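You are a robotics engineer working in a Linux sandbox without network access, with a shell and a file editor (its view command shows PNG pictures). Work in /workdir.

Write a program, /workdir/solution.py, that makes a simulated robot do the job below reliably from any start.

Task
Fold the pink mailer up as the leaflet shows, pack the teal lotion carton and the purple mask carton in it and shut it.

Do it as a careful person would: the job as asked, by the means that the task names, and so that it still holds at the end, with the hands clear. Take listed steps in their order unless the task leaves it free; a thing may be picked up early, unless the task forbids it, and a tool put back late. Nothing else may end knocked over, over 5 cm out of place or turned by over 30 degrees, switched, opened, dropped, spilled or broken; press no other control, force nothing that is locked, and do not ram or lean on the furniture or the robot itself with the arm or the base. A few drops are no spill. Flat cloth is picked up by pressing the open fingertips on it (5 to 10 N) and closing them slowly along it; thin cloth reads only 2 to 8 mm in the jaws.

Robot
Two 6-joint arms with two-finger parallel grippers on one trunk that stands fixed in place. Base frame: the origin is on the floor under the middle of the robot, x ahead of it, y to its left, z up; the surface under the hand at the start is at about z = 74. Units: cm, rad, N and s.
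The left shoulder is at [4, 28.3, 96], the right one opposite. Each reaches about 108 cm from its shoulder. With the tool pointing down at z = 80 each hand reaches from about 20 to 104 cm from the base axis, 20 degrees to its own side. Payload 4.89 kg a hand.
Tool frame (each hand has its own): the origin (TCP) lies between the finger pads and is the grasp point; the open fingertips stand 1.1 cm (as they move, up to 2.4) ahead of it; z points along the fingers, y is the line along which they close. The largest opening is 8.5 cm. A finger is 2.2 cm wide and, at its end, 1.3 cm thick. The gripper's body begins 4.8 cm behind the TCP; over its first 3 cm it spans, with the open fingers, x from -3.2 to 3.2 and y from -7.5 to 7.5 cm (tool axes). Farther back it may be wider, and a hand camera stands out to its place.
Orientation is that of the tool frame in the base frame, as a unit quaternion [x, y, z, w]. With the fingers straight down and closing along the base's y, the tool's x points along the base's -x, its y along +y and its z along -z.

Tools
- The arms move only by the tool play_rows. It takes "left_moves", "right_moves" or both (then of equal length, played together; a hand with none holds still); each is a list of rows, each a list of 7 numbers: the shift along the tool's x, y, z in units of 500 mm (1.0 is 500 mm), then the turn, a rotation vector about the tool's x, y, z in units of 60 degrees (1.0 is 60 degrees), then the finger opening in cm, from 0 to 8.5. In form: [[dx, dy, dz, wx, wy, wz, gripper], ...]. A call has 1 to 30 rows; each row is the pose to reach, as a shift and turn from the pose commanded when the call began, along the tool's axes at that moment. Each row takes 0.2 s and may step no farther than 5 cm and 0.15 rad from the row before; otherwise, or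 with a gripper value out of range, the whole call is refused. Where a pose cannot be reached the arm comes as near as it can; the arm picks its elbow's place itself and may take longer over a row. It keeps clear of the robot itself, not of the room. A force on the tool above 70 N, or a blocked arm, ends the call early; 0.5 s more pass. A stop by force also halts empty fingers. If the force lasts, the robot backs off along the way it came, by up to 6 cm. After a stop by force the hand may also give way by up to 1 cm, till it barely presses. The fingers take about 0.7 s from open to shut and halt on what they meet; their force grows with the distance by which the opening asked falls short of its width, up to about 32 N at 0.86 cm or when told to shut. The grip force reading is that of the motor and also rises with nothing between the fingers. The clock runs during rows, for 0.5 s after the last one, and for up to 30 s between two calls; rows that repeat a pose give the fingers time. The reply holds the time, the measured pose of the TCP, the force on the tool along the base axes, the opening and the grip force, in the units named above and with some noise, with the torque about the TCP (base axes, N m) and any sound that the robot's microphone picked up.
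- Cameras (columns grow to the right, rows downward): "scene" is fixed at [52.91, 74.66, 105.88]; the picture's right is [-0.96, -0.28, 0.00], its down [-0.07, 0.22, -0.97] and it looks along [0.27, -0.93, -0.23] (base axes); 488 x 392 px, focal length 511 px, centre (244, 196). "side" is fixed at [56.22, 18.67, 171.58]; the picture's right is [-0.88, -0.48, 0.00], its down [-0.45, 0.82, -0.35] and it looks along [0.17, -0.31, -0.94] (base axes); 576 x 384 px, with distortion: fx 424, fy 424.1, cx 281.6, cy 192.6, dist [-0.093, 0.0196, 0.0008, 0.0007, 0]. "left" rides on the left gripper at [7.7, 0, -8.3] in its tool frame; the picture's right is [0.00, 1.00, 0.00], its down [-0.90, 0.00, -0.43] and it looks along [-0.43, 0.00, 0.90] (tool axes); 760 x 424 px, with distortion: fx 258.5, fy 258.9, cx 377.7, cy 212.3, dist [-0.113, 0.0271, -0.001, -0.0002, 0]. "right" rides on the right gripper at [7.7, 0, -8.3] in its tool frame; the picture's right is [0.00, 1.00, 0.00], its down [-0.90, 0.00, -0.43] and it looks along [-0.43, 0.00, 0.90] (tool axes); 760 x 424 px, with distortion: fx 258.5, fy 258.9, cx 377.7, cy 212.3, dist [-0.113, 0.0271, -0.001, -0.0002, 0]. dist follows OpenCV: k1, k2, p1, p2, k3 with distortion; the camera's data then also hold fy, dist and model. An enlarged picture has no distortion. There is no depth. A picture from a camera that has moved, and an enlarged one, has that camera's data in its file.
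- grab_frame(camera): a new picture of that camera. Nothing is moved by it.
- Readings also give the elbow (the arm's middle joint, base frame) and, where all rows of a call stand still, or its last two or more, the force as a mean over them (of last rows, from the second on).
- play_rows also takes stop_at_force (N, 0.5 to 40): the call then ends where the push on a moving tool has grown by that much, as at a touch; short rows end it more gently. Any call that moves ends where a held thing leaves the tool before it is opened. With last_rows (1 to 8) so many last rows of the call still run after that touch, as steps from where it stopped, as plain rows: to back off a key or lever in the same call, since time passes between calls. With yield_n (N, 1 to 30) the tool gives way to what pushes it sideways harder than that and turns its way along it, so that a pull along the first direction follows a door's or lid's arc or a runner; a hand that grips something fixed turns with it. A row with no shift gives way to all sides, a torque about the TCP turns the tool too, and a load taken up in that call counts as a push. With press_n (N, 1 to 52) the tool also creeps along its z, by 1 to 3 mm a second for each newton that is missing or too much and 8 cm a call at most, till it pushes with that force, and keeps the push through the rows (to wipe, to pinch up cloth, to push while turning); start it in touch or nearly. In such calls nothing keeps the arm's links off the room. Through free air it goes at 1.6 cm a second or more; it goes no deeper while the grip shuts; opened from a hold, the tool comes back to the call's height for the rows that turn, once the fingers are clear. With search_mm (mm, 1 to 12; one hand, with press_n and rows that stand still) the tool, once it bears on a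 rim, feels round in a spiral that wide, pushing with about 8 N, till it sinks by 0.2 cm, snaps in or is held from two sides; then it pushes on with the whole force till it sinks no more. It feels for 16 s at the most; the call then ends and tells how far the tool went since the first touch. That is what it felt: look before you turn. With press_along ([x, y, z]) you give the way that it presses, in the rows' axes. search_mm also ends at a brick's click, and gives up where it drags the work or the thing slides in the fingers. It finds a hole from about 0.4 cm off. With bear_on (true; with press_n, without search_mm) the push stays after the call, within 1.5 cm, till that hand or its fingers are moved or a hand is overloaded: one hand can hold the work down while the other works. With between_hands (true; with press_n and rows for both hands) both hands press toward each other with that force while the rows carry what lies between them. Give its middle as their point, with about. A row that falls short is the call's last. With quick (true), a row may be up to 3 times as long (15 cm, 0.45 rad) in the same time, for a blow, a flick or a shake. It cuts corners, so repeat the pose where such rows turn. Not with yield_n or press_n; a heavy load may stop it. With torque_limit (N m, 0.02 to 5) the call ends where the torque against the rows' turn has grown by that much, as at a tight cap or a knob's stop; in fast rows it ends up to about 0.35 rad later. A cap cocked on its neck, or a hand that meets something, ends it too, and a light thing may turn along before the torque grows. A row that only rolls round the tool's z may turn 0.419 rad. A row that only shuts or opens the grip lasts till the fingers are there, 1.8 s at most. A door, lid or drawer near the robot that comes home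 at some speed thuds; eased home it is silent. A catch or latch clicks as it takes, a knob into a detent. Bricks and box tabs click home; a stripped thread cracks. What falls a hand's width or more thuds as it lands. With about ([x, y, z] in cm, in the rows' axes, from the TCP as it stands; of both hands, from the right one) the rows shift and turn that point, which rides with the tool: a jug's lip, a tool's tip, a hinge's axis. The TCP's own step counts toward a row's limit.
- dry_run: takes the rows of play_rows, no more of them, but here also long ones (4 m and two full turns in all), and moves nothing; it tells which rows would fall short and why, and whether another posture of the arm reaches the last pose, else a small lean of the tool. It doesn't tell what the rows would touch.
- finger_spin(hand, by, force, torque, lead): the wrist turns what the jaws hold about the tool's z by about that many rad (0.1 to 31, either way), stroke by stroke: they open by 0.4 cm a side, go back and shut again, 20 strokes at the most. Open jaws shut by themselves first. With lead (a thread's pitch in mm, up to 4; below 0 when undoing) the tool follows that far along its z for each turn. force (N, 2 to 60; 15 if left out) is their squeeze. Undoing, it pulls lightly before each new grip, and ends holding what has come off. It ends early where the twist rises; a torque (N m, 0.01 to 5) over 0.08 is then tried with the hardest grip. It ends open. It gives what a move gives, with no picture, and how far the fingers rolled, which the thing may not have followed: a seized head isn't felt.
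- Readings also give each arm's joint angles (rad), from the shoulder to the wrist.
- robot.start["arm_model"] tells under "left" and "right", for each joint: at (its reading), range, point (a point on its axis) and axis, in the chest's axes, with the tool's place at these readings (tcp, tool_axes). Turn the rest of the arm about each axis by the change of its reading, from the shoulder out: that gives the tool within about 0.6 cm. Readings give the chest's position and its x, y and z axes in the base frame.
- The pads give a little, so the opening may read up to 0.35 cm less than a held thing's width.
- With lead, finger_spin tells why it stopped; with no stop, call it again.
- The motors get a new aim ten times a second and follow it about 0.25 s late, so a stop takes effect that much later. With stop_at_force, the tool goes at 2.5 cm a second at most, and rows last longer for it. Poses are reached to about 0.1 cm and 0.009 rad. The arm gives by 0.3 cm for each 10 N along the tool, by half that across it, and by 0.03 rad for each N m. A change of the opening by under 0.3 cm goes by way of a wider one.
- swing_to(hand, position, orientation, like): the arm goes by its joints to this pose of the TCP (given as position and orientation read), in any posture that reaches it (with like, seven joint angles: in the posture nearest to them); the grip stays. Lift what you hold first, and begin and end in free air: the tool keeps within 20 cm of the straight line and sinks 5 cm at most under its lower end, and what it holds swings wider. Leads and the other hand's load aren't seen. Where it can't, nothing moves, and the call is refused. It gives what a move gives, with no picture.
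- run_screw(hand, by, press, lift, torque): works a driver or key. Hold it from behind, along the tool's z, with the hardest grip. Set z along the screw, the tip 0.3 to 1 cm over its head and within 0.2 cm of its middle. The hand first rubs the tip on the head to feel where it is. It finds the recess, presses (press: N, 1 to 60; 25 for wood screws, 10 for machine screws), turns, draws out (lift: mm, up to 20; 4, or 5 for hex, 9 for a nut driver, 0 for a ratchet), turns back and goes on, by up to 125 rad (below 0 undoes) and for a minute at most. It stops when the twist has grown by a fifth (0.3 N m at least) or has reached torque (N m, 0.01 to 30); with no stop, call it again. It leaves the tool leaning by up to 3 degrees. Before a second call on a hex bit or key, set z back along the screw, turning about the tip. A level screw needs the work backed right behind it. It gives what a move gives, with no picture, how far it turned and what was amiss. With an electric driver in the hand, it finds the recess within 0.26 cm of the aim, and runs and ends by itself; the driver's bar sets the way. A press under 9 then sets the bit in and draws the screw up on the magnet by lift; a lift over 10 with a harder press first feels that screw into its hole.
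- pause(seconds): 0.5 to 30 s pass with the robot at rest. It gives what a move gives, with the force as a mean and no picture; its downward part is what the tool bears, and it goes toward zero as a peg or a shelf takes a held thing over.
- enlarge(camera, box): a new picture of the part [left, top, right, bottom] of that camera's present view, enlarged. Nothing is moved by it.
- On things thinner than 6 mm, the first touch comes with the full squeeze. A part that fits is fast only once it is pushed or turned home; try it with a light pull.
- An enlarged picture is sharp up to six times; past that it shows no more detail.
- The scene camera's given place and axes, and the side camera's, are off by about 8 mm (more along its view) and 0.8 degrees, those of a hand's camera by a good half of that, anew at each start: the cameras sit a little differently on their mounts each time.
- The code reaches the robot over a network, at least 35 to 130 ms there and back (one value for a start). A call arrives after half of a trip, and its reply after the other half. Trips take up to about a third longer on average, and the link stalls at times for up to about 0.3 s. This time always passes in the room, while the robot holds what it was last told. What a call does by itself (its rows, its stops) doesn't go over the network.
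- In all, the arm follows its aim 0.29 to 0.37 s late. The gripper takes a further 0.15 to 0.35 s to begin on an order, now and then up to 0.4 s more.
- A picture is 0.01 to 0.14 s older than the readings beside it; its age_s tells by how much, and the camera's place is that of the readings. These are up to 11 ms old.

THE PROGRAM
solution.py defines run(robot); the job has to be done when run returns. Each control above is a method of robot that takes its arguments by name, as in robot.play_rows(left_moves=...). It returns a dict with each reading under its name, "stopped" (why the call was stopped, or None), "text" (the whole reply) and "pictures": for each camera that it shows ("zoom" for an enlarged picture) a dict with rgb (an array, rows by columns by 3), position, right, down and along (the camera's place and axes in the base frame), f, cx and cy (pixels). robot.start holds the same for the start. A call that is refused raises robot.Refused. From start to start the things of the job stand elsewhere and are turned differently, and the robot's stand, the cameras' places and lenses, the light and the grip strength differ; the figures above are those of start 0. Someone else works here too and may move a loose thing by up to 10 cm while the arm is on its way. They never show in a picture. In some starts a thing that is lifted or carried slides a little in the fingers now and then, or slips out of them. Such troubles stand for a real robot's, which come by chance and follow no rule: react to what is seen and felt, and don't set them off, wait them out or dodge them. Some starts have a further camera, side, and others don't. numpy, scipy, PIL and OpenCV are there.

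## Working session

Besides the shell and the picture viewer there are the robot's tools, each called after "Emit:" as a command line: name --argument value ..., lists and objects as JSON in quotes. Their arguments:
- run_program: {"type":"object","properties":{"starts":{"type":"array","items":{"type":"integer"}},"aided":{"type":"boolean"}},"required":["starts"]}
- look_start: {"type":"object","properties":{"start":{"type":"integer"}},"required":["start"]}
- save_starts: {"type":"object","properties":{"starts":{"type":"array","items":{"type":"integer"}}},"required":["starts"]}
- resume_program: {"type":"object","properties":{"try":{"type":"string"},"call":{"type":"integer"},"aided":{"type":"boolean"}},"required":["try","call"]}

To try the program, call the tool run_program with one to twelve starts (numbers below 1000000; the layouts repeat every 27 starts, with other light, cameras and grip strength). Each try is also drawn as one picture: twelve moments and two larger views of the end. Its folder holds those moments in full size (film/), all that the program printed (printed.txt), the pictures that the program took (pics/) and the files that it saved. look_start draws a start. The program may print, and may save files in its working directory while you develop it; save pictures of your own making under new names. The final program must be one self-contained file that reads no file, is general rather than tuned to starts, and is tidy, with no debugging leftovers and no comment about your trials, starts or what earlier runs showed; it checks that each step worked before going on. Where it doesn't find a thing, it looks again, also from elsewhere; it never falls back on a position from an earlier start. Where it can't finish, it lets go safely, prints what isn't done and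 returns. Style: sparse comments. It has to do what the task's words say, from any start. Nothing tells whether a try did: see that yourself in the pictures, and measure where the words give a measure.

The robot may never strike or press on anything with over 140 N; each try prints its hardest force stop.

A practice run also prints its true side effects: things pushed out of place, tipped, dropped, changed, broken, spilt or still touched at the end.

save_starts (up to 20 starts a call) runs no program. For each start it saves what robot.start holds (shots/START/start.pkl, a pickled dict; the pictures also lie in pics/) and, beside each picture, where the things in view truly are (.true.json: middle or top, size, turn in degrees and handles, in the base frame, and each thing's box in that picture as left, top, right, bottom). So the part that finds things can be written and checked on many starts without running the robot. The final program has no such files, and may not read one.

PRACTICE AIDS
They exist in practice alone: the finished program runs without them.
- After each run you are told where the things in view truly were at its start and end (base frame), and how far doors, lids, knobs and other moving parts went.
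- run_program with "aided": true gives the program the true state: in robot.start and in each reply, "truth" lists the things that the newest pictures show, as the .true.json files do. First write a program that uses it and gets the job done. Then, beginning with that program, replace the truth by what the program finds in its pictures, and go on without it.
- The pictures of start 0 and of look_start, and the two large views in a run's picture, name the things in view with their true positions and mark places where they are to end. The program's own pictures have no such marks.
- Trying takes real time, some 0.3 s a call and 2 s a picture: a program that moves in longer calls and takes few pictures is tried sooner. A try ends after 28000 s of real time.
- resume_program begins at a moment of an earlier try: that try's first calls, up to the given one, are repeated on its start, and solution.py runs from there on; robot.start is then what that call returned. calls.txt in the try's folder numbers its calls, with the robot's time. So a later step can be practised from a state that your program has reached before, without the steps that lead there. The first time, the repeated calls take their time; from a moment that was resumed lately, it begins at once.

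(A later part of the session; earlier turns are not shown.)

```bash
cd /workdir && K=7 ./wl.sh 054_start4 054_start18 054_start13 | grep -v '^   stand_by@[0-9#]*$' | cut -c1-230 | head -75
```

```text
== 054_start4
   tour@2#1 slide@22#10 !in row 17 (right hand): the force on the tool passed its lim
PRINT free the blank from the leaflet: a move was stopped: stopped in row 17 (right hand): the force on the tool passed its limit at 70 N (the readings are from after the stop); the commanded pose is 
   retreat@34#15 stand_by@39#17
t39 L[90 -16 -86] M[72 -5] ryaw 68 [-6.1  4.8]
   slide@44#20 !in row 7 (right hand): the force on the tool passed its limi
PRINT free the blank from the leaflet: a move was stopped: stopped in row 7 (right hand): the force on the tool passed its limit at 70 N (the readings are from after the stop); the commanded pose is n
   retreat@53#25 stand_by@59#27
t59 L[88 -16 -85] M[70 -6] ryaw 71 [-6.1  5.2]
   slide@63#30 pull_free@76#36
t76 L[85 -15 -86] M[68 -8] ryaw 81 [-5.8  5.7]
   pinch@83#41 !in row 2 (left hand): the held thing left the tool; the comm pull_free@130#76 let_go@132#77 pull_free@135#79 stand_by@138#80
   PULL 34 t84 82.6 -0/0 m68.4 | t91 85.0 16/-17 m69.3 | t99 86.2 16/-19 m69.9 | t106 87.2 18/-21 m70.5 | t114 88.3 19/-22 m71.1 | t120 89.1 19/-22 m71.7 | t128 90.7 0/-1 m73.4
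t138 L[92 -16 -87] M[74 -11] ryaw 89 [-5.5  3.9]
   slide@142#83 pull_free@156#89
t156 L[88 -15 -84] M[70 -11] ryaw 88 [-5.4  4.6]
t159 L[88 -15 -84] M[70 -11] ryaw 88 [-5.5  4.4]
   slide@163#94 pull_free@176#100
t176 L[86 -15 -82] M[69 -11] ryaw 87 [-5.4  4.9]
   pinch@183#105 !in row 2 (left hand): the held thing left the tool; the comm pull_free@226#137 let_go@228#138 pull_free@231#140 stand_by@234#141
   PULL 31 t185 83.8 1/0 m69.1 | t191 86.4 15/-18 m70.0 | t198 87.6 18/-23 m71.0 | t205 88.9 18/-24 m72.0 | t211 90.1 18/-23 m72.9 | t218 91.1 19/-24 m73.5 | t224 92.5 -0/-1 m75.4
t234 L[94 -16 -82] M[76 -13] ryaw 91 [-5.7  3.6]
   slide@238#144 pull_free@253#150
t253 L[88 -15 -78] M[70 -13] ryaw 88 [-5.4  4.4]
   pinch@260#155 !in row 3 (left hand): the held thing left the tool; the comm pull_free@294#180 let_go@296#181 pull_free@298#183 stand_by@302#184
   PULL 24 t262 85.2 1/0 m70.4 | t266 87.2 7/-9 m70.7 | t271 88.5 16/-22 m71.6 | t276 89.4 18/-25 m72.3 | t282 90.3 20/-26 m72.8 | t287 90.9 20/-27 m73.3 | t291 92.3 0/-2 m75.2
t302 L[94 -15 -79] M[76 -14] ryaw 96 [-5.4  4. ]
   slide@306#187 pull_free@321#193
t321 L[89 -13 -79] M[72 -14] ryaw 99 [-5.1  4.8]
t325 L[90 -14 -79] M[72 -15] ryaw 100 [-5.1  4.8]
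   slide@330#198 pull_free@343#204
t343 L[87 -13 -79] M[70 -15] ryaw 103 [-5.1  5.4]
t347 L[87 -13 -79] M[70 -15] ryaw 102 [-5.2  5.4]
   put_leaflet_back@351#209 stand_by@360#212
t360 L[93 -15 -84] M[76 -12] ryaw 92 [-5.4  5.4]
PRINT fold the back wall up: could not free the blank from the leaflet
   retreat@363#215 stand_by@366#217 slide@371#220 pull_free@385#226
t385 L[88 -14 -81] M[71 -11] ryaw 89 [-5.2  5.7]
t389 L[88 -15 -82] M[71 -11] ryaw 90 [-5.6  5.5]
   slide@394#231 pull_free@407#237
t407 L[85 -14 -80] M[69 -11] ryaw 89 [-5.2  5.7]
   pinch@414#242 pull_free@554#262 let_go@556#263 pull_free@559#265 stand_by@562#266
   PULL 19 t415 82.6 -0/0 m69.0 | t419 84.5 13/-18 m69.4 | t423 84.9 22/-27 m69.7 | t438 85.0 24/-29 m69.9 | t476 85.0 24/-28 m69.9 | t514 85.0 24/-27 m69.9 | t551 85.0 24/-26 m69.9
t562 L[86 -14 -80] M[69 -11] ryaw 89 [-5.5  5.8]
   pull_free@567#269
t567 L[86 -14 -80] M[69 -11] ryaw 89 [-5.5  5.8]
   pinch@574#274 pull_free@773#305 let_go@775#306 pull_free@778#308 stand_by@781#309
   PULL 30 t575 83.0 0/0 m69.2 | t580 84.6 18/-19 m69.8 | t598 84.9 24/-25 m70.0 | t638 85.0 23/-23 m70.1 | t679 85.0 24/-24 m70.1 | t730 85.1 23/-23 m70.1 | t771 85.1 25/-24 m70.2
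t781 L[86 -14 -80] M[69 -11] ryaw 89 [-5.9  5.8]
   pull_free@786#312
t786 L[86 -14 -80] M[69 -11] ryaw 89 [-5.8  5.8]
   pinch@793#317
   PULL 14 t794 82.6 0/0 m69.3 | t797 84.0 1/-2 m69.3 | t799 84.7 18/-20 m69.9 | t802 84.8 21/-23 m70.0 | t805 85.0 24/-25 m70.1 | t830 85.0 24/-24 m70.1 | t868 85.0 23/-23 m70.1
== 054_start18
   tour@2#1 slide@23#10 pull_free@38#16
t38 L[89 -2 -87] M[70 -15] ryaw 71 [15.7  2.2]
t42 L[89 -3 -86] M[70 -15] ryaw 71 [15.3  2.3]
   slide@46#21 pull_free@59#27
t59 L[87 -2 -87] M[68 -15] ryaw 71 [15.8  2.4]
   pinch@67#32 pull_free@203#50 !in row 4 (right hand): the held thing left the tool; the com let_go@207#52 pull_free@210#54 stand_by@213#55
   PULL 17 t68 86.2 0/0 m68.3 | t71 87.1 7/-10 m68.6 | t75 87.8 22/-26 m69.2 | t101 87.8 24/-25 m69.4 | t126 87.8 24/-25 m69.4 | t164 87.8 24/-25 m69.4 | t202 87.8 24/-25 m69.5
t213 L[87 -2 -90] M[69 -15] ryaw 76 [15.7  3.8]
   pull_free@218#58
t218 L[87 -2 -90] M[69 -14] ryaw 76 [15.9  3.6]
   pinch@225#63 pull_free@712#142 !in row 4 (right hand): the held thing left the tool; the com let_go@716#144 pull_free@719#146 stand_by@722#147
   PULL 78 t226 85.5 1/0 m68.7 | t264 87.9 22/-25 m69.9 | t327 88.5 22/-25 m70.4 | t389 89.2 20/-25 m71.2 | t440 90.0 23/-26 m71.9 | t570 90.1 23/-24 m72.0 | t711 90.3 23/-24 m72.1
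t722 L[90 -2 -92] M[71 -15] ryaw 80 [15.8  3.7]
   slide@727#150 pull_free@740#156
t740 L[88 -2 -93] M[69 -15] ryaw 81 [15.8  3.7]
   pinch@748#161 pull_free@876#199 !in row 1 (left hand): the held thing left the tool; the comm let_go@881#201 pull_free@884#203 stand_by@887#204
   PULL 37 t749 85.1 1/-0 m68.7 | t757 87.2 20/-25 m69.4 | t810 87.3 25/-24 m70.3 | t829 88.2 20/-26 m71.1 | t837 88.8 21/-27 m71.7 | t857 89.1 19/-23 m72.6 | t876 89.5 6/-7 m75.4
t887 L[89 -1 -87] M[74 -19] ryaw 89 [15.8  5.8]
   slide@891#207 pull_free@906#213
t906 L[83 -1 -85] M[69 -20] ryaw 90 [15.9  5.6]
   pinch@913#218 pull_free@1369#273 !in row 4 (right hand): the held thing left the tool; the com let_go@1373#275 pull_free@1376#277 stand_by@1380#278
```

```bash
cd /workdir && K=6 ./wl.sh 054_start13 054_start6 054_start14 | grep -v '^   stand_by@[0-9#]*$' | sed 's/ !in row . (.* hand): the held thing[^@]* \([a-z_]*@\)/ \1/' | grep -v "^PRINT\|retreat@" | cut -c1-190 | awk '/^==/{n=0} n++<22'; grep -h "push_off" runs/054_start18/log.txt | sed -n '100,132p' | awk 'NR%3==0' | cut -c1-200; grep -l leaflet shots/*/pics/*.true.json | head -2
```

```text
== 054_start13
   tour@3#1 slide@23#10 pull_free@39#16
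t39 L[87 6 -100] M[66 -1] ryaw -36 [16.1  5.3]
t43 L[87 6 -100] M[66 -1] ryaw -35 [16.1  5.4]
   slide@47#21 pull_free@60#27
t60 L[86 6 -100] M[65 -1] ryaw -35 [16.3  5.3]
t63 L[86 6 -100] M[65 -1] ryaw -34 [16.3  5.5]
   slide@68#32 pull_free@80#38
t80 L[85 6 -100] M[64 -1] ryaw -34 [16.3  5.5]
   pinch@87#43 pull_free@468#103 let_go@471#104 pull_free@474#106 stand_by@477#107
   PULL 59 t88 80.6 1/0 m63.8 | t113 83.0 16/-20 m64.3 | t207 83.6 14/-17 m64.6 | t244 83.9 16/-23 m64.9 | t349 84.3 15/-17 m65.3 | t466 84.3 17/-18 m65.6
t477 L[89 7 -107] M[65 -1] ryaw -26 [16.9  6.2]
   slide@482#110 pull_free@494#116
t494 L[87 7 -108] M[63 -1] ryaw -25 [16.9  6.2]
   pinch@501#121 pull_free@679#145 let_go@682#146 pull_free@684#148 stand_by@687#149
   PULL 23 t502 80.5 -0/0 m63.3 | t507 82.2 1/-6 m63.3 | t512 82.7 14/-22 m63.8 | t564 82.8 17/-18 m63.9 | t614 82.8 16/-16 m63.9 | t677 82.8 15/-15 m63.9
t687 L[88 7 -109] M[64 -1] ryaw -24 [17.1  6.2]
   pull_free@692#152
t692 L[88 7 -109] M[64 -1] ryaw -24 [17.1  6.1]
   pinch@699#157 pull_free@940#186 let_go@942#187 pull_free@945#189 stand_by@948#190
   PULL 28 t700 80.7 1/0 m63.6 | t706 82.6 3/-11 m63.6 | t724 83.0 16/-22 m64.1 | t799 83.0 16/-17 m64.1 | t862 83.0 15/-16 m64.1 | t937 83.0 15/-14 m64.1
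t948 L[88 7 -109] M[64 -1] ryaw -24 [17.4  6. ]
== 054_start6
   tour@2#1 slide@23#10 pull_free@38#16
t38 L[89 3 -76] M[67 -2] ryaw -27 [6.8 3. ]
t42 L[89 3 -76] M[67 -2] ryaw -28 [6.7 3.1]
   pick@48#22 park@57#29 stand_by@64#33
t64 L[89 3 -76] M[67 -1] ryaw -30 [6.2 3.3]
   slide@68#36 pull_free@83#42
t83 L[85 2 -79] M[63 -1] ryaw -29 [6.1 3.5]
t86 L[85 2 -78] M[63 -1] ryaw -29 [5.9 3.5]
   pull_free@91#47
t91 L[85 2 -78] M[63 -1] ryaw -28 [6.1 3.6]
t95 L[85 2 -78] M[63 -1] ryaw -29 [5.8 3.5]
   pull_free@100#52
t100 L[85 2 -79] M[63 -1] ryaw -28 [6.  3.6]
t104 L[85 2 -78] M[63 -1] ryaw -29 [5.8 3.5]
   pull_free@108#57
t108 L[85 2 -79] M[63 -1] ryaw -28 [6.  3.6]
t112 L[85 2 -78] M[63 -1] ryaw -29 [5.8 3.5]
   pull_free@117#62
t117 L[85 2 -78] M[63 -1] ryaw -28 [5.9 3.6]
t120 L[85 2 -78] M[63 -1] ryaw -29 [5.7 3.5]
   slide@124#67 pull_free@137#73
== 054_start14
   tour@3#1 slide@24#10 pull_free@39#16
t39 L[94 12 -99] M[78 18] ryaw -108 [1.7 5.1]
   !in row 2 (right hand): the force on the tool changed by as m
t56 L[95 12 -100] M[79 18] ryaw -105 [1.6 5. ]
   slide@61#27 pull_free@74#33
t74 L[90 13 -102] M[74 16] ryaw -96 [1.9 5.7]
   pinch@82#38 pull_free@164#99 let_go@169#101 pull_free@172#103 stand_by@175#104
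   PULL 60 t83 87.9 1/0 m74.4 | t98 92.1 -29/23 m75.6 | t114 93.9 -31/26 m76.1 | t131 95.1 -32/27 m76.5 | t147 96.1 -31/28 m77.0 | t163 97.6 -25/22 m78.3
t175 L[99 13 -102] M[79 16] ryaw -95 [2.8 2.6]
   slide@179#107 pull_free@194#113
t194 L[95 13 -101] M[77 16] ryaw -97 [2.9 3.8]
   pinch@202#118 pull_free@235#142 let_go@237#143 pull_free@240#145 stand_by@243#146
   PULL 23 t203 92.2 0/1 m77.4 | t208 95.0 -9/8 m78.0 | t214 96.9 -19/15 m79.1 | t221 98.5 -24/21 m80.4 | t226 99.2 -25/23 m81.2 | t232 100.4 0/0 m83.2
t243 L[102 12 -101] M[84 17] ryaw -104 [2.3 3.5]
   slide@248#149 pull_free@263#155
t263 L[94 11 -102] M[78 17] ryaw -107 [2.4 4.7]
   pinch@270#160 pull_free@298#180 let_go@300#181 pull_free@303#183 stand_by@306#184
   PULL 19 t272 92.3 0/2 m79.2 | t276 94.3 -5/4 m79.3 | t281 96.0 -18/16 m80.3 | t285 97.0 -19/16 m81.0 | t291 98.2 -20/17 m81.9 | t296 99.4 -2/0 m83.5
t306 L[101 10 -103] M[84 17] ryaw -109 [2.3 4.3]
   slide@311#187 pull_free@326#193
t326 L[93 9 -103] M[78 16] ryaw -111 [2.3 4.8]
#168 t757 push_off:941 r[ 87.2 -16.3  77.3] lF[20. -6.  4.]g0.42 rF[-25.   4.   8.]g8.63 | [69.4, -15.1, 74.2] -11 t0 ri=3 li=3   
#171 t772 push_off:940  lF[23. -7.  4.]g0.42 rF[-22.   4.   7.]g8.69 | [69.7, -15.1, 74.2] -11 t0 ri=3 li=3   
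#174 t810 push_off:940  lF[25. -8.  4.]g0.42 rF[-24.   6.   9.]g8.63 | [70.3, -15.1, 74.2] -11 t0 rt=2 ri=3 li=3   
#177 t826 push_off:941 r[ 87.8 -16.4  77.7] lF[18. -4.  4.]g0.42 rF[-23.   3.  12.]g8.79 | [70.8, -15.4, 74.2] -11 t1 rt=1 ri=4 li=2   
#180 t829 push_off:941 r[ 88.2 -16.5  77.8] lF[20. -5.  3.]g0.42 rF[-26.   3.  13.]g8.79 | [71.1, -15.6, 74.2] -10 t1 rt=1 ri=4 li=2   
#183 t833 push_off:941 r[ 88.5 -16.5  77.8] lF[22. -4.  2.]g0.41 rF[-26.   2.  12.]g8.79 | [71.4, -15.7, 74.2] -10 t1 rt=1 ri=4 li=1   
#186 t837 push_off:941 r[ 88.8 -16.5  77.8] lF[21. -5.  2.]g0.41 rF[-27.   3.  14.]g8.79 | [71.7, -15.8, 74.2] -10 t1 rt=1 ri=4 li=1   
#189 t841 push_off:941 r[ 89.  -16.6  77.8] lF[22. -5.  2.]g0.41 rF[-28.   5.  16.]g8.79 | [72.0, -16.0, 74.2] -10 t1 rt=2 ri=3   
#192 t857 push_off:940  lF[19. -4.  2.]g0.41 rF[-23.   4.  15.]g8.79 | [72.6, -16.2, 74.2] -9 t1 rt=2 ri=3   
#195 t860 push_off:941 r[ 89.4 -16.6  77.8] lF[21. -5.  1.]g0.37 rF[-29.   6.  16.]g8.79 | [72.8, -16.2, 74.2] -9 t1 rt=2 ri=2   
#198 t876 push_off:940  lF[ 6. -1.  1.]g0.01 rF[-7.  1.  5.]g8.52 | [75.4, -19.1, 74.2] 1 t0 ro=1 rt=3 ri=3   
```

```bash
cd /workdir && ls && wc -l dev/core.py dev/see.py dev/job.py && cat mk.sh
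```

```text
__pycache__
c1.py
c2.py
chk.py
ck2.py
clr.py
dev
geo.py
last.sh
lay.py
leaflets.pkl
lg.sh
m.png
m1.png
m1_1.png
m1_2.png
m2.png
mk.sh
mock.py
mont.py
o27.py
ortho.py
pics
reach.py
rel.py
runs
shots
solution.py
st.sh
start0
summ.py
t1.py
t10.py
t11.py
t12.py
t13.py
t14.py
t15.py
t2.py
t3.py
t4.py
t5.py
t6.py
t7.py
t8.py
t9.py
tb.py
v1.py
vt.py
wl.sh
  221 dev/core.py
  327 dev/see.py
  885 dev/job.py
 1433 total
#!/bin/bash
# mk.sh FIRST LAST [job.pkl] -> debug build ; mk.sh final
cd /workdir
if [ "$1" = final ]; then cat dev/core.py dev/see.py dev/job.py > solution.py; else
cat dev/core.py dev/see.py dev/job.py dev/dbg.py > solution.py
python3 - "$@" >> solution.py <<'P'
import sys,zlib
import os; a=sys.argv; print(f'FIRST,LAST,MAXCALLS={a[1]},{a[2]},{os.environ.get("N",900)}')
print('import zlib; RESUME=zlib.decompress(%r)'%zlib.compress(open(a[3],'rb').read()) if len(a)>3 else 'RESUME=None')
P
fi
python3 -m py_compile solution.py
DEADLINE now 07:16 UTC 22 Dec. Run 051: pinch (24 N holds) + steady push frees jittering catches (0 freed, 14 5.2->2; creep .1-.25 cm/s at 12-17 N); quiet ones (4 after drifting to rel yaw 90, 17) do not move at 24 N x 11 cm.
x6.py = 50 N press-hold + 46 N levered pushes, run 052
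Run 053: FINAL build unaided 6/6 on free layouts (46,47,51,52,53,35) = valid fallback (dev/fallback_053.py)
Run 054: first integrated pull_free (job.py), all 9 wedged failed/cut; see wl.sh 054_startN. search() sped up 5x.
```

```bash
cd /workdir && cat dev/core.py
```

```text
import re

import cv2
import numpy as np
from scipy.spatial.transform import Rotation as Rot

HANDS = ('left', 'right')
HAND = {-1: 'left', 1: 'right'}
UP = np.array([0., 0., 1.])
DOWN = np.diag([-1., 1., -1.])
SHUT, OPEN = 0., 8.5
CARD = .24


class Trouble(Exception):
    pass


def vec(*v):
    return np.array(v, float)


def unit(v):
    return np.asarray(v, float) / np.linalg.norm(v)


def sin(deg):
    return np.sin(np.radians(deg))


def cos(deg):
    return np.cos(np.radians(deg))


def wrap(deg):
    return (deg + 180) % 360 - 180


def rotv(v):
    return cv2.Rodrigues(np.asarray(v, float))[0]


def rz(deg):
    return rotv([0, 0, np.radians(deg)])


def turn_between(a, b):
    return Rot.from_matrix(a.T @ b).as_rotvec()


def split(R):
    """Tool orientation as a lean vector and a roll from straight down."""
    axis = np.cross(UP, -R[:, 2])
    size = np.linalg.norm(axis)
    lean = axis / size * np.arctan2(size, -R[2, 2]) if size > 1e-9 else np.zeros(3)
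    Z = rotv(-lean) @ R @ DOWN
    return np.r_[lean[:2], np.arctan2(Z[1, 0], Z[0, 0])]


def join(a):
    return rotv([a[0], a[1], 0]) @ rotv([0, 0, a[2]]) @ DOWN


def tip_length(grip):
    return np.sqrt(5.7 ** 2 - max(grip / 2 - .68, 0) ** 2) - 3.31


def tip(point, R, grip=SHUT):
    """Pose that puts the middle of the fingertips at the point."""
    return point - R[:, 2] * tip_length(grip), R, grip


def against(point, normal, R, grip=SHUT):
    """Pose in which the fingertips just touch the face with this outward normal."""
    x, y, z = np.abs(normal @ R)
    return tip(point + normal * (1.1 * x + grip / 2 * y + max(.75 * y, 1.3 * y - .6 * z)), R, grip)


def shifted(pose, by):
    return pose[0] + by, pose[1], pose[2]


def backed(pose, by):
    return shifted(pose, -by * pose[1][:, 2])


def swung(pose, pivot, axis, deg):
    R = rotv(axis * np.radians(deg))
    return pivot + R @ (pose[0] - pivot), R @ pose[1], pose[2]


def as_row(start, pose):
    shift, turn = (pose[0] - start[0]) @ start[1] / 50, turn_between(start[1], pose[1]) / np.radians(60)
    return [float(v) for v in (*shift, *turn, np.clip(pose[2], SHUT, OPEN))]


class Place:
    """Frame on the table: x to the right (mirrored for side -1), y ahead, z up."""

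    def __init__(self, origin, yaw=-90., side=1):
        self.origin, self.yaw, self.side = np.asarray(origin, float), yaw, side
        self.axes = rz(yaw) @ np.diag([side, 1., 1.])

    def on(self, side):
        return Place(self.origin, self.yaw, side)

    def at(self, *p):
        return self.origin + self.axes @ vec(*p)

    def dir(self, *v):
        return self.axes @ vec(*v)

    def local(self, p):
        return (np.asarray(p) - self.origin) @ self.axes

    def tool(self, toward=0., lean=0., roll=0.):
        """Tool leaning toward an azimuth; at roll 0 its camera is on the near side, at 90 toward +x."""
        axis = np.cross(UP, self.dir(cos(toward), sin(toward), 0))
        return rotv(axis * np.radians(lean)) @ rz(self.yaw + 90 + self.side * roll) @ DOWN


class Arms:
    def __init__(self, robot):
        self.robot, self.last = robot, robot.start
        self.aim = {}
        for h in HANDS:
            grip = self.opening(h)
            self.aim[h] = (*self.pose(h), min(grip, OPEN) if grip > .45 else SHUT)

    def pose(self, h):
        return vec(*self.last[h + '_position']), Rot.from_quat(self.last[h + '_orientation']).as_matrix()

    def opening(self, h):
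        return self.last[h + '_opening']

    def force(self, h):
        return vec(*self.last.get(h + '_mean force', self.last[h + '_ft_force']))

    def rows(self, ways, step, turn):
        now = {h: self.aim[h] for h in ways}
        rows = {h: [] for h in ways}
        for k in range(max(map(len, ways.values()))):
            goal = {h: w[min(k, len(w) - 1)] for h, w in ways.items()}
            ends = {h: (split(now[h][1]), split(goal[h][1])) for h in ways}
            n = max(max(np.linalg.norm(goal[h][0] - now[h][0]) / step, np.linalg.norm(b - a) * 1.15 / turn)
                    for h, (a, b) in ends.items())
            n = max(1, int(np.ceil(n - 1e-6)))
            for h, (a, b) in ends.items():
                (p, _, g), (q, _, e) = now[h], goal[h]
                rows[h] += [(p + (q - p) * t, join(a + (b - a) * t), g + (e - g) * t) for t in np.arange(1, n + 1) / n]
            now = goal
        return rows

    def move(self, ways, step=3.5, turn=.14, settle=0, carrying=False, **options):
        """Play waypoints (position, orientation, opening) per hand; returns why it stopped, if it did."""
        rows = {h: r + r[-1:] * settle for h, r in self.rows(ways, step, turn).items()}
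        while any(rows.values()):
            moves = {h + '_moves': [as_row(self.aim[h], pose) for pose in r[:30]] for h, r in rows.items()}
            self.last = reply = self.robot.play_rows(**moves, **options)
            stopped, played = reply['stopped'], max(map(len, moves.values()))
            if stopped:
                row = re.search(r'row (\d+)', stopped)
                played = min(played, int(row.group(1))) if row else played
            elif any('out of reach' in key for key in reply):
                stopped = 'out of reach'
            for h, r in rows.items():
                goal = r[played - 1]
                self.aim[h] = (*self.pose(h), goal[2]) if stopped or 'press_n' in options else goal
            if stopped and (carrying or 'left the tool' not in stopped):
                return stopped
            if stopped:
                rows = self.rows({h: r[played - 1:] for h, r in rows.items()}, step * 1.01, turn * 1.01)
            else:
                rows = {h: r[played:] for h, r in rows.items()}

    def rest(self, ways, **options):
        """End in free air, where the measured pose is the commanded one; a press leaves the two apart."""
        self.run(ways, settle=2, **options)
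        for h in ways:
            self.aim[h] = (*self.pose(h), self.aim[h][2])

    def run(self, ways, **options):
        stopped = self.move(ways, **options)
        if stopped:
            raise Trouble(f'a move was stopped: {stopped}')

    def go(self, h, *way, **options):
        self.run({h: way}, **options)

    def both(self, left, right, **options):
        self.run({'left': left, 'right': right}, **options)

    def touch(self, h, *way, newtons=3, step=.35):
        return bool(self.move({h: way}, step=step, stop_at_force=newtons))

    def ease(self, h, *way, short=0.):
        """Move slowly through what should be free air, up to this distance from the end."""
        if self.touch(h, *way, newtons=5, step=1) and np.linalg.norm(self.aim[h][0] - way[-1][0]) > short:
            raise Trouble(f'the {h} hand met something unexpected')

    def reaches(self, h, *way):
        rows = self.rows({h: way}, 60, .8)[h]
        try:
            return 'every row is in reach' in self.robot.dry_run(**{h + '_moves': [as_row(self.aim[h], r) for r in rows]})['text']
        except self.robot.Refused:
            return False

    def grip(self, h, opening):
        self.go(h, (*self.aim[h][:2], opening), settle=1)
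        return self.opening(h)

    def shift(self, h, by, **options):
        return self.go(h, shifted(self.aim[h], by), **options)

    def wait(self, seconds):
        self.last = self.robot.pause(seconds=seconds)

    def bear(self, h, newtons):
        """Press straight down and keep pressing."""
        along = [float(v) for v in -UP @ self.aim[h][1]]
        self.go(h, self.aim[h], settle=6, press_n=newtons, press_along=along, bear_on=True)
```

```bash
cd /workdir && cat dev/see.py
```

```text
def mirrored(half):
    return half + [(-x, y) for x, y in half[::-1]]


def mailer_panels():
    """Name: (parent, point on the crease, way out from it, outline in the flat blank)."""
    panels = {
        'base': (None, None, None, mirrored([(8.82, -5.15), (8.82, 5.15)])),
        'front': ('base', (0, -5.15), (0, -1), mirrored([(8.6, -5.15), (8.6, -11.27), (1.2, -11.27), (.4, -10.4)])),
        'back': ('base', (0, 5.15), (0, 1), mirrored([(8.6, 5.15), (8.6, 11.3)])),
        'lid': ('back', (0, 11.24), (0, 1), mirrored([(7.8, 11.24), (7.8, 21.25)])),
        'flap': ('lid', (0, 21.2), (0, 1), mirrored([(7.35, 21.2), (7.3, 24.9), (7., 25.7), (6.4, 26.25), (5.5, 26.5)]))}
    ear = [(8.49, 5.5), (12.9, 5.5), (13.3, 5.9), (13.3, 9.5), (10.8, 10.9), (8.49, 11.1)]
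    wing = [(7.7, 11.45), (9.1, 11.75), (10.4, 12.6), (11.7, 13.95), (12.95, 15.7), (12.95, 18.65), (7.7, 20.55)]
    for side, name in HAND.items():
        for part, parent, outline in (
                ('front ear', 'front', [(x, -y) for x, y in ear]), ('back ear', 'back', ear), ('wing', 'lid', wing),
                ('outer', 'base', [(8.82, -5.27), (15, -5.27), (15, 5.27), (8.82, 5.27)]),
                ('top', name + ' outer', [(14.92, -4.92), (15.6, -4.92), (15.6, 4.92), (14.92, 4.92)]),
                ('inner', name + ' top', [(15.6, -4.92), (21.47, -4.62), (21.47, 4.62), (15.6, 4.92)])):
            panels[f'{name} {part}'] = parent, (side * outline[0][0], 0), (side, 0), [(side * x, y) for x, y in outline]
    return panels


PANELS = mailer_panels()


class Shape:
    """Flat faces whose place follows from a state: x, y, z, yaw, pitch, roll and crease angles."""

    def __init__(self, colour, thickness=0.):
        self.colour, self.thickness = colour, thickness
        faces = self.faces({})
        self.first = np.cumsum([0] + [len(f) for f in faces[:-1]])
        marks = [(k, first + i, first + (i + 1) % len(face), t)
                 for k, (face, first) in enumerate(zip(faces, self.first)) for i in range(len(face))
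                 for t in np.linspace(0, 1, int(np.linalg.norm(face[(i + 1) % len(face)] - face[i]) / .45) + 1, endpoint=False)]
        self.face, self.start, self.end, self.part = (np.array(column) for column in zip(*marks))

    def corners(self, state):
        R = rz(state['yaw']) @ rotv(np.radians([state.get('roll', 0), state.get('pitch', 0), 0]))
        return np.vstack(self.faces(state)) @ R.T + vec(state['x'], state['y'], state['z'])

    def rim(self, state):
        corners = self.corners(state)
        return corners[self.start] + self.part[:, None] * (corners[self.end] - corners[self.start])

    def skin(self, state, view):
        """Shift from each rim point to the surface that the camera sees, and the rim's direction."""
        corners = self.corners(state)
        a, b, c = (corners[self.first + i] for i in range(3))
        normals = np.cross(b - a, c - a)
        normals *= (np.sign(((view.position - a) * normals).sum(1)) / np.linalg.norm(normals, axis=1))[:, None]
        return normals[self.face] * self.thickness / 2, corners[self.end] - corners[self.start]

    def silhouette(self, pixels, size, scale=1):
        mask = np.zeros([n * scale for n in size], np.uint8)
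        fixed = np.round(((np.clip(pixels, -999, 1999) + .5) * scale - .5) * 8).astype(np.int32)
        for k in range(len(self.first)):
            cv2.fillPoly(mask, [fixed[self.face == k]], 1, shift=3)
        return mask


class Mailer(Shape):
    def frames(self, state):
        frames = {}
        for name, (parent, point, way, _) in PANELS.items():
            R, t = frames[parent] if parent else (np.eye(3), UP * CARD / 2)
            if state.get(name):
                fold, pivot = rotv(vec(way[1], -way[0], 0) * np.radians(state[name])), vec(*point, 0)
                R, t = R @ fold, R @ (pivot - fold @ pivot) + t
            frames[name] = R, t
        return frames

    def faces(self, state):
        return [np.array(PANELS[name][3]) @ R[:, :2].T + t for name, (R, t) in self.frames(state).items()]

    def point(self, state, panel, x, y):
        """Where a point of the flat blank has gone."""
        R, t = self.frames(state)[panel]
        return place_of(state).at(*(R @ vec(x, y, 0) + t))


class Carton(Shape):
    def __init__(self, name, colour, lean, *size):
        self.name, self.lean, self.size, self.width = name, lean, vec(*size), size[1]
        super().__init__(colour)

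    def faces(self, state):
        ring = np.array([(1, 1, 0), (-1, 1, 0), (-1, -1, 0), (1, -1, 0)]) * self.size / 2
        low, high = ring, ring + UP * self.size[2]
        return [high] + [np.array([low[i - 1], low[i], high[i], high[i - 1]]) for i in range(4)]


class Leaflet(Shape):
    """The three largest drawings on the sloping board; its origin is the middle of the lower edge."""
    width, depth, slope = 42, 18, 61
    drawings = ([(4.3, 1), (15.7, 1), (15.7, 7.8), (4.3, 7.8)],
                [(-15.3, 6.4), (-12.3, 8.5), (-5.2, 5.8), (-5.2, 3.2), (-8.1, 1.1), (-15.3, 3.8)],
                [(.2, 14.6), (2.8, 16.7), (9.2, 14.5), (9.2, 12.2), (6.6, 10.2), (.2, 12.6)])

    def faces(self, state):
        return [np.array(outline) @ [[1, 0, 0], [0, cos(self.slope), sin(self.slope)]] + .4 * UP for outline in self.drawings]


MAILER, LEAFLET = Mailer('pink', CARD), Leaflet('pink')
TEAL = Carton('teal lotion carton', 'teal', 10, 9, 5, 1.8)
PURPLE = Carton('purple mask carton', 'purple', 0, 11, 3.4, 1.9)


def place_of(state):
    return Place([state['x'], state['y'], state['z']], state['yaw'])


def state_of(place):
    return dict(zip('xyz', map(float, place.origin)), yaw=place.yaw)


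def ramp(x, low, high):
    return np.clip((x - low) / (high - low), 0, 1).astype(np.float32)


def filled(mask):
    return cv2.morphologyEx(mask, cv2.MORPH_CLOSE, np.ones((5, 5)))


def sample(image, pixels, outside=0.):
    flat = pixels.reshape(-1, pixels.shape[-2], 2).astype(np.float32)
    return np.vstack([cv2.remap(image, rows, None, cv2.INTER_LINEAR, borderValue=outside)
                      for rows in np.array_split(flat, len(flat) // 30000 + 1)]).reshape(pixels.shape[:-1])


class Camera:
    def __init__(self):
        self.mount, self.white = np.zeros(6), None


class View:
    def __init__(self, picture, camera):
        self.camera, self.position = camera, vec(*picture['position'])
        self.axes = np.array([picture['right'], picture['down'], picture['along']], float).T
        self.lens = picture['f'], picture.get('fy', picture['f']), picture['cx'], picture['cy'], *picture.get('dist', [0] * 5)
        rgb = cv2.GaussianBlur(picture['rgb'].astype(np.float32), (0, 0), .6)
        if camera.white is None:
            tint = np.log((rgb + 8) / (rgb[..., 1:2] + 8))
            grey = (np.abs(tint).max(2) < .22) & (rgb[..., 1] > np.median(rgb[..., 1]))
            camera.white = np.median(rgb[grey], axis=0)
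        r, g, b = cv2.split(rgb / camera.white)
        self.light, self.red, self.blue = (r + g + b) / 3, np.log((r + .05) / (g + .05)), np.log((b + .05) / (g + .05))
        dark = cv2.morphologyEx((np.maximum(np.maximum(r, g), b) < .3).astype(np.uint8), cv2.MORPH_OPEN, np.ones((7, 7)))
        dark &= (np.abs(self.red) < .3) & (np.abs(self.blue) < .3)
        self.hidden = cv2.dilate(cv2.morphologyEx(dark, cv2.MORPH_CLOSE, np.ones((15, 15))), np.ones((5, 5))).astype(np.float32)
        self.colours = {
            'pink': (ramp(self.red, .1, .2) * ramp(self.red, .95, .8) * ramp(self.blue, .34, .24), r - g),
            'teal': (filled(ramp(self.red, -.25, -.55) * ramp(np.abs(self.blue), .4, .3)), (g - r) / (self.light + .6)),
            'purple': (filled(ramp(self.blue - .3 * np.abs(self.red), .1, .24) * ramp(self.red, -.16, -.06) * ramp(self.red, .9, .7)),
                       (b - g) / (self.light + .6))}

    def project(self, points):
        fx, fy, cx, cy, k1, k2, p1, p2, k3 = self.lens
        mount = self.camera.mount
        axes, origin = self.axes @ rotv(mount[3:]), self.position + self.axes @ mount[:3]
        x, y, z = np.moveaxis((points - origin.astype(points.dtype)) @ axes.astype(points.dtype), -1, 0)
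        z = np.maximum(z, .35 * np.hypot(x, y) + 1e-3)
        x, y = x / z, y / z
        r = x * x + y * y
        k = 1 + r * (k1 + r * (k2 + r * k3)) + 2 * (p1 * y + p2 * x)
        return np.stack([fx * (x * k + p2 * r) + cx, fy * (y * k + p1 * r) + cy], -1)

    def votes(self, colour):
        return (2 * self.colours[colour][0] - 1) * (1 - self.hidden)


def border(shape, state, view):
    """Rim points on the outline of the shape in this view, with their pixels and outward normals."""
    skin, along = shape.skin(state, view)
    rim = shape.rim(state) + skin
    pixels = view.project(rim)
    normals = (view.project(rim + .01 * along) - pixels) @ [[0, 1], [-1, 0]]
    normals /= np.linalg.norm(normals, axis=1)[:, None] + 1e-9
    mask = shape.silhouette(pixels, view.hidden.shape, 3)

    def covered(by):
        return sample(mask, (pixels + by * normals)[None] * 3 + 1, 1)[0] > 0

    normals[covered(.9)] *= -1
    keep = np.flatnonzero(covered(-2.5) & ~covered(.9) & ~covered(3.5) & (shape.part > 0))
    return keep, skin[keep], pixels[keep], normals[keep]


def edges(shape, state, view, reach):
    """Where the colour really ends, along the normals of the shape's outline."""
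    keep, skin, pixels, normals = border(shape, state, view)
    if not len(keep):
        return keep, skin, pixels, normals, 0
    steps = np.arange(-reach - 3, reach + 3.1, .5)
    zoom = np.maximum(1, 28 / np.linalg.norm(shape.rim(state)[keep] - view.position, axis=1))[:, None]
    lines = pixels[:, None] + steps[:, None] * (normals * zoom)[:, None]
    member, level = (sample(image, lines) for image in view.colours[shape.colour])
    hidden = sample(view.hidden, lines, 1)
    fall = level[:, 4:-8] - level[:, 8:-4]
    fits = (member[:, 1:-11] > .5) & (member[:, 11:-1] < .5) & (hidden[:, 1:-11] + hidden[:, 11:-1] == 0)
    best = np.argmax(fall * fits * (1 - .5 * np.abs(steps[6:-6]) / reach), axis=1)
    near = np.abs(np.arange(fall.shape[1]) - best[:, None]) <= 3
    weights = np.maximum(fall - .4 * (fall * near).max(1)[:, None], 0) * near + 1e-9
    found = pixels + normals * zoom * (weights @ steps[6:-6] / weights.sum(1))[:, None]
    good = fits[np.arange(len(best)), best]
    return keep[good], skin[good], found[good], (normals / zoom)[good], (hidden[:, np.abs(steps) < 3].max(1) == 0).sum()


def fit(shape, views, guess, spread, calibrate=False, reaches=(12, 8, 6, 4, 3, 3)):
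    """Refine the entries of the state named in spread; also gives the share of the outline that matches."""
    names, cameras = list(spread), list({id(v.camera): v.camera for v in views}.values()) if calibrate else []
    sigma = np.r_[[spread[n] for n in names], np.tile([.5, .5, .5, .01, .01, .01], len(cameras))]
    prior = np.r_[[guess.get(n, 0) for n in names], np.zeros(6 * len(cameras))]
    now = np.zeros(len(sigma))

    def state_at(scaled):
        values = prior + scaled * sigma
        for camera, mount in zip(cameras, values[len(names):].reshape(-1, 6)):
            camera.mount = mount
        return {**guess, **dict(zip(names, map(float, values)))}

    def misses(scaled):
        rim = shape.rim(state_at(scaled))
        return np.concatenate([((view.project(rim[keep] + skin) - found) * normals).sum(1)
                               for view, (keep, skin, found, normals, _) in zip(views, seen)])

    for reach in reaches:
        seen = [edges(shape, state_at(now), view, reach) for view in views]
        miss = misses(now)
        slopes = np.column_stack([(misses(now + 1e-3 * e) - miss) / 1e-3 for e in np.eye(len(now))])
        step = np.zeros(len(now))
        for _ in range(4):
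            weights = .2 / (1 + ((miss + slopes @ step) / (reach / 5)) ** 2)
            step = -np.linalg.solve(slopes.T * weights @ slopes + np.eye(len(now)), slopes.T @ (weights * miss) + now)
        now += step
    matched = (np.abs(misses(now)) < 1.5).sum()
    return state_at(now), matched / max(sum(s[-1] for s in seen), 40)


def probes(shape, state, view):
    """Pairs of points just inside and just outside the shape's outline, from its origin and in its own axes."""
    keep, _, _, normals = border(shape, state, view)
    pick = slice(None, None, len(keep) // 70 + 1)
    ray = shape.rim(state)[keep[pick]] - view.position
    ray /= np.linalg.norm(ray, axis=1)[:, None]
    out = normals[pick] @ view.axes[:, :2].T
    out -= ray * (out[:, 2] / np.minimum(ray[:, 2], -.3))[:, None]
    out = 1.2 * out / np.linalg.norm(out, axis=1)[:, None] @ rz(state['yaw'])
    rim = shape.rim({**state, 'x': 0, 'y': 0, 'yaw': 0})[keep[pick]]
    return np.stack([rim - out, rim + out], 1).astype(np.float32)


def search(shape, views, state, xs, ys, yaws):
    """Coarse place of a shape: its colour just inside the outline and none just outside."""
    poses = np.stack(np.meshgrid(xs, ys, yaws), -1).reshape(-1, 3, 1).astype(np.float32)
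    tests = [(view, probes(shape, state, view), cv2.GaussianBlur(view.votes(shape.colour), (0, 0), 2)) for view in views]
    for stride, kept in ((len(views) + 1, 1000), (1, 1)):
        x, y, yaw = poses.transpose(1, 0, 2)
        score, c, s = np.zeros(len(poses)), cos(yaw), sin(yaw)
        for view, pairs, votes in tests:
            u, v, z = pairs[::stride].reshape(-1, 3).T
            if len(u):
                seen = sample(votes, view.project(np.stack([x + c * u - s * v, y + s * u + c * v, 0 * x + z], -1)))
                score += (seen[:, ::2] - seen[:, 1::2]).mean(1)
        poses = poses[np.argsort(-score)[:kept]]
    return {**state, **dict(zip(('x', 'y', 'yaw'), map(float, poses.ravel())))}


def agreement(shape, views, state):
    """Area in square cm by which the shape's colour outweighs other colours within its outline."""
    rim, total = shape.rim(state), 0.
    for view in views:
        mask = shape.silhouette(view.project(rim), view.hidden.shape)
        total += view.votes(shape.colour)[mask > 0].sum() * (np.linalg.norm(rim.mean(0) - view.position) / view.lens[0]) ** 2
    return total


def table_edge(views, top):
    """The table's near edge: a step in colour that runs across the robot's front in every view."""
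    xs = np.arange(40, 85, .1)
    grid = np.stack(np.meshgrid(xs, np.arange(-45, 45, .5), top), -1)[:, :, 0]
    score = np.zeros(len(xs) - 8)
    for view in views:
        pixels = view.project(grid)
        masked = sample(np.maximum(view.hidden, view.colours['pink'][0]), pixels, 1) > .3
        planes = np.stack([sample(p, pixels) for p in (np.log(view.light + .05), 2 * view.red, 2 * view.blue)], -1)
        steps = np.ma.array(np.linalg.norm(planes[:, 8:] - planes[:, :-8], axis=2), mask=masked[:, 8:] | masked[:, :-8])
        score += np.log(np.where(steps.count(0) > 50, np.ma.median(steps, 0).filled(0), 0) + .03)
    score = np.maximum(score - np.median(score), 0)
    near = np.abs(xs[4:-4] - xs[4:-4][score.argmax()]) < .9
    weights = np.maximum(score - .6 * score.max(), 0) * near
    return float(xs[4:-4] @ weights / weights.sum()) if score.max() > .5 * len(views) else None


class Plan:
    """Map of the table in half-centimetre cells."""
    grid = np.stack(np.meshgrid(np.arange(40, 115, .5), np.arange(-75, 75, .5)), -1)
    x, y = grid[..., 0], grid[..., 1]

    @classmethod
    def cells(cls, points):
        return (points[..., :2] - cls.grid[0, 0]) * 2

    @classmethod
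    def cover(cls, shape, state):
        return shape.silhouette(cls.cells(shape.rim(state)), cls.x.shape) > 0

    @classmethod
    def local(cls, place):
        return np.moveaxis((cls.grid - place.origin[:2]) @ place.axes[:2, :2], -1, 0)

    @staticmethod
    def distance(mask):
        return cv2.distanceTransform((~mask).astype(np.uint8), cv2.DIST_L2, 5) / 2

    @classmethod
    def clutter(cls, views, top, known):
        """Cells that no view shows as bare table, apart from the known things."""
        bare = cls.distance(known) < 2
        for view in views:
            plain = (np.abs(view.red) < .16) & (np.abs(view.blue) < .16) & (view.light > .5)
            bare |= sample(plain.astype(np.float32), view.project(np.dstack([cls.grid, 0 * cls.x + top]))) > .5
        return cv2.morphologyEx((~bare).astype(np.uint8), cv2.MORPH_OPEN, np.ones((3, 3))) > 0
```

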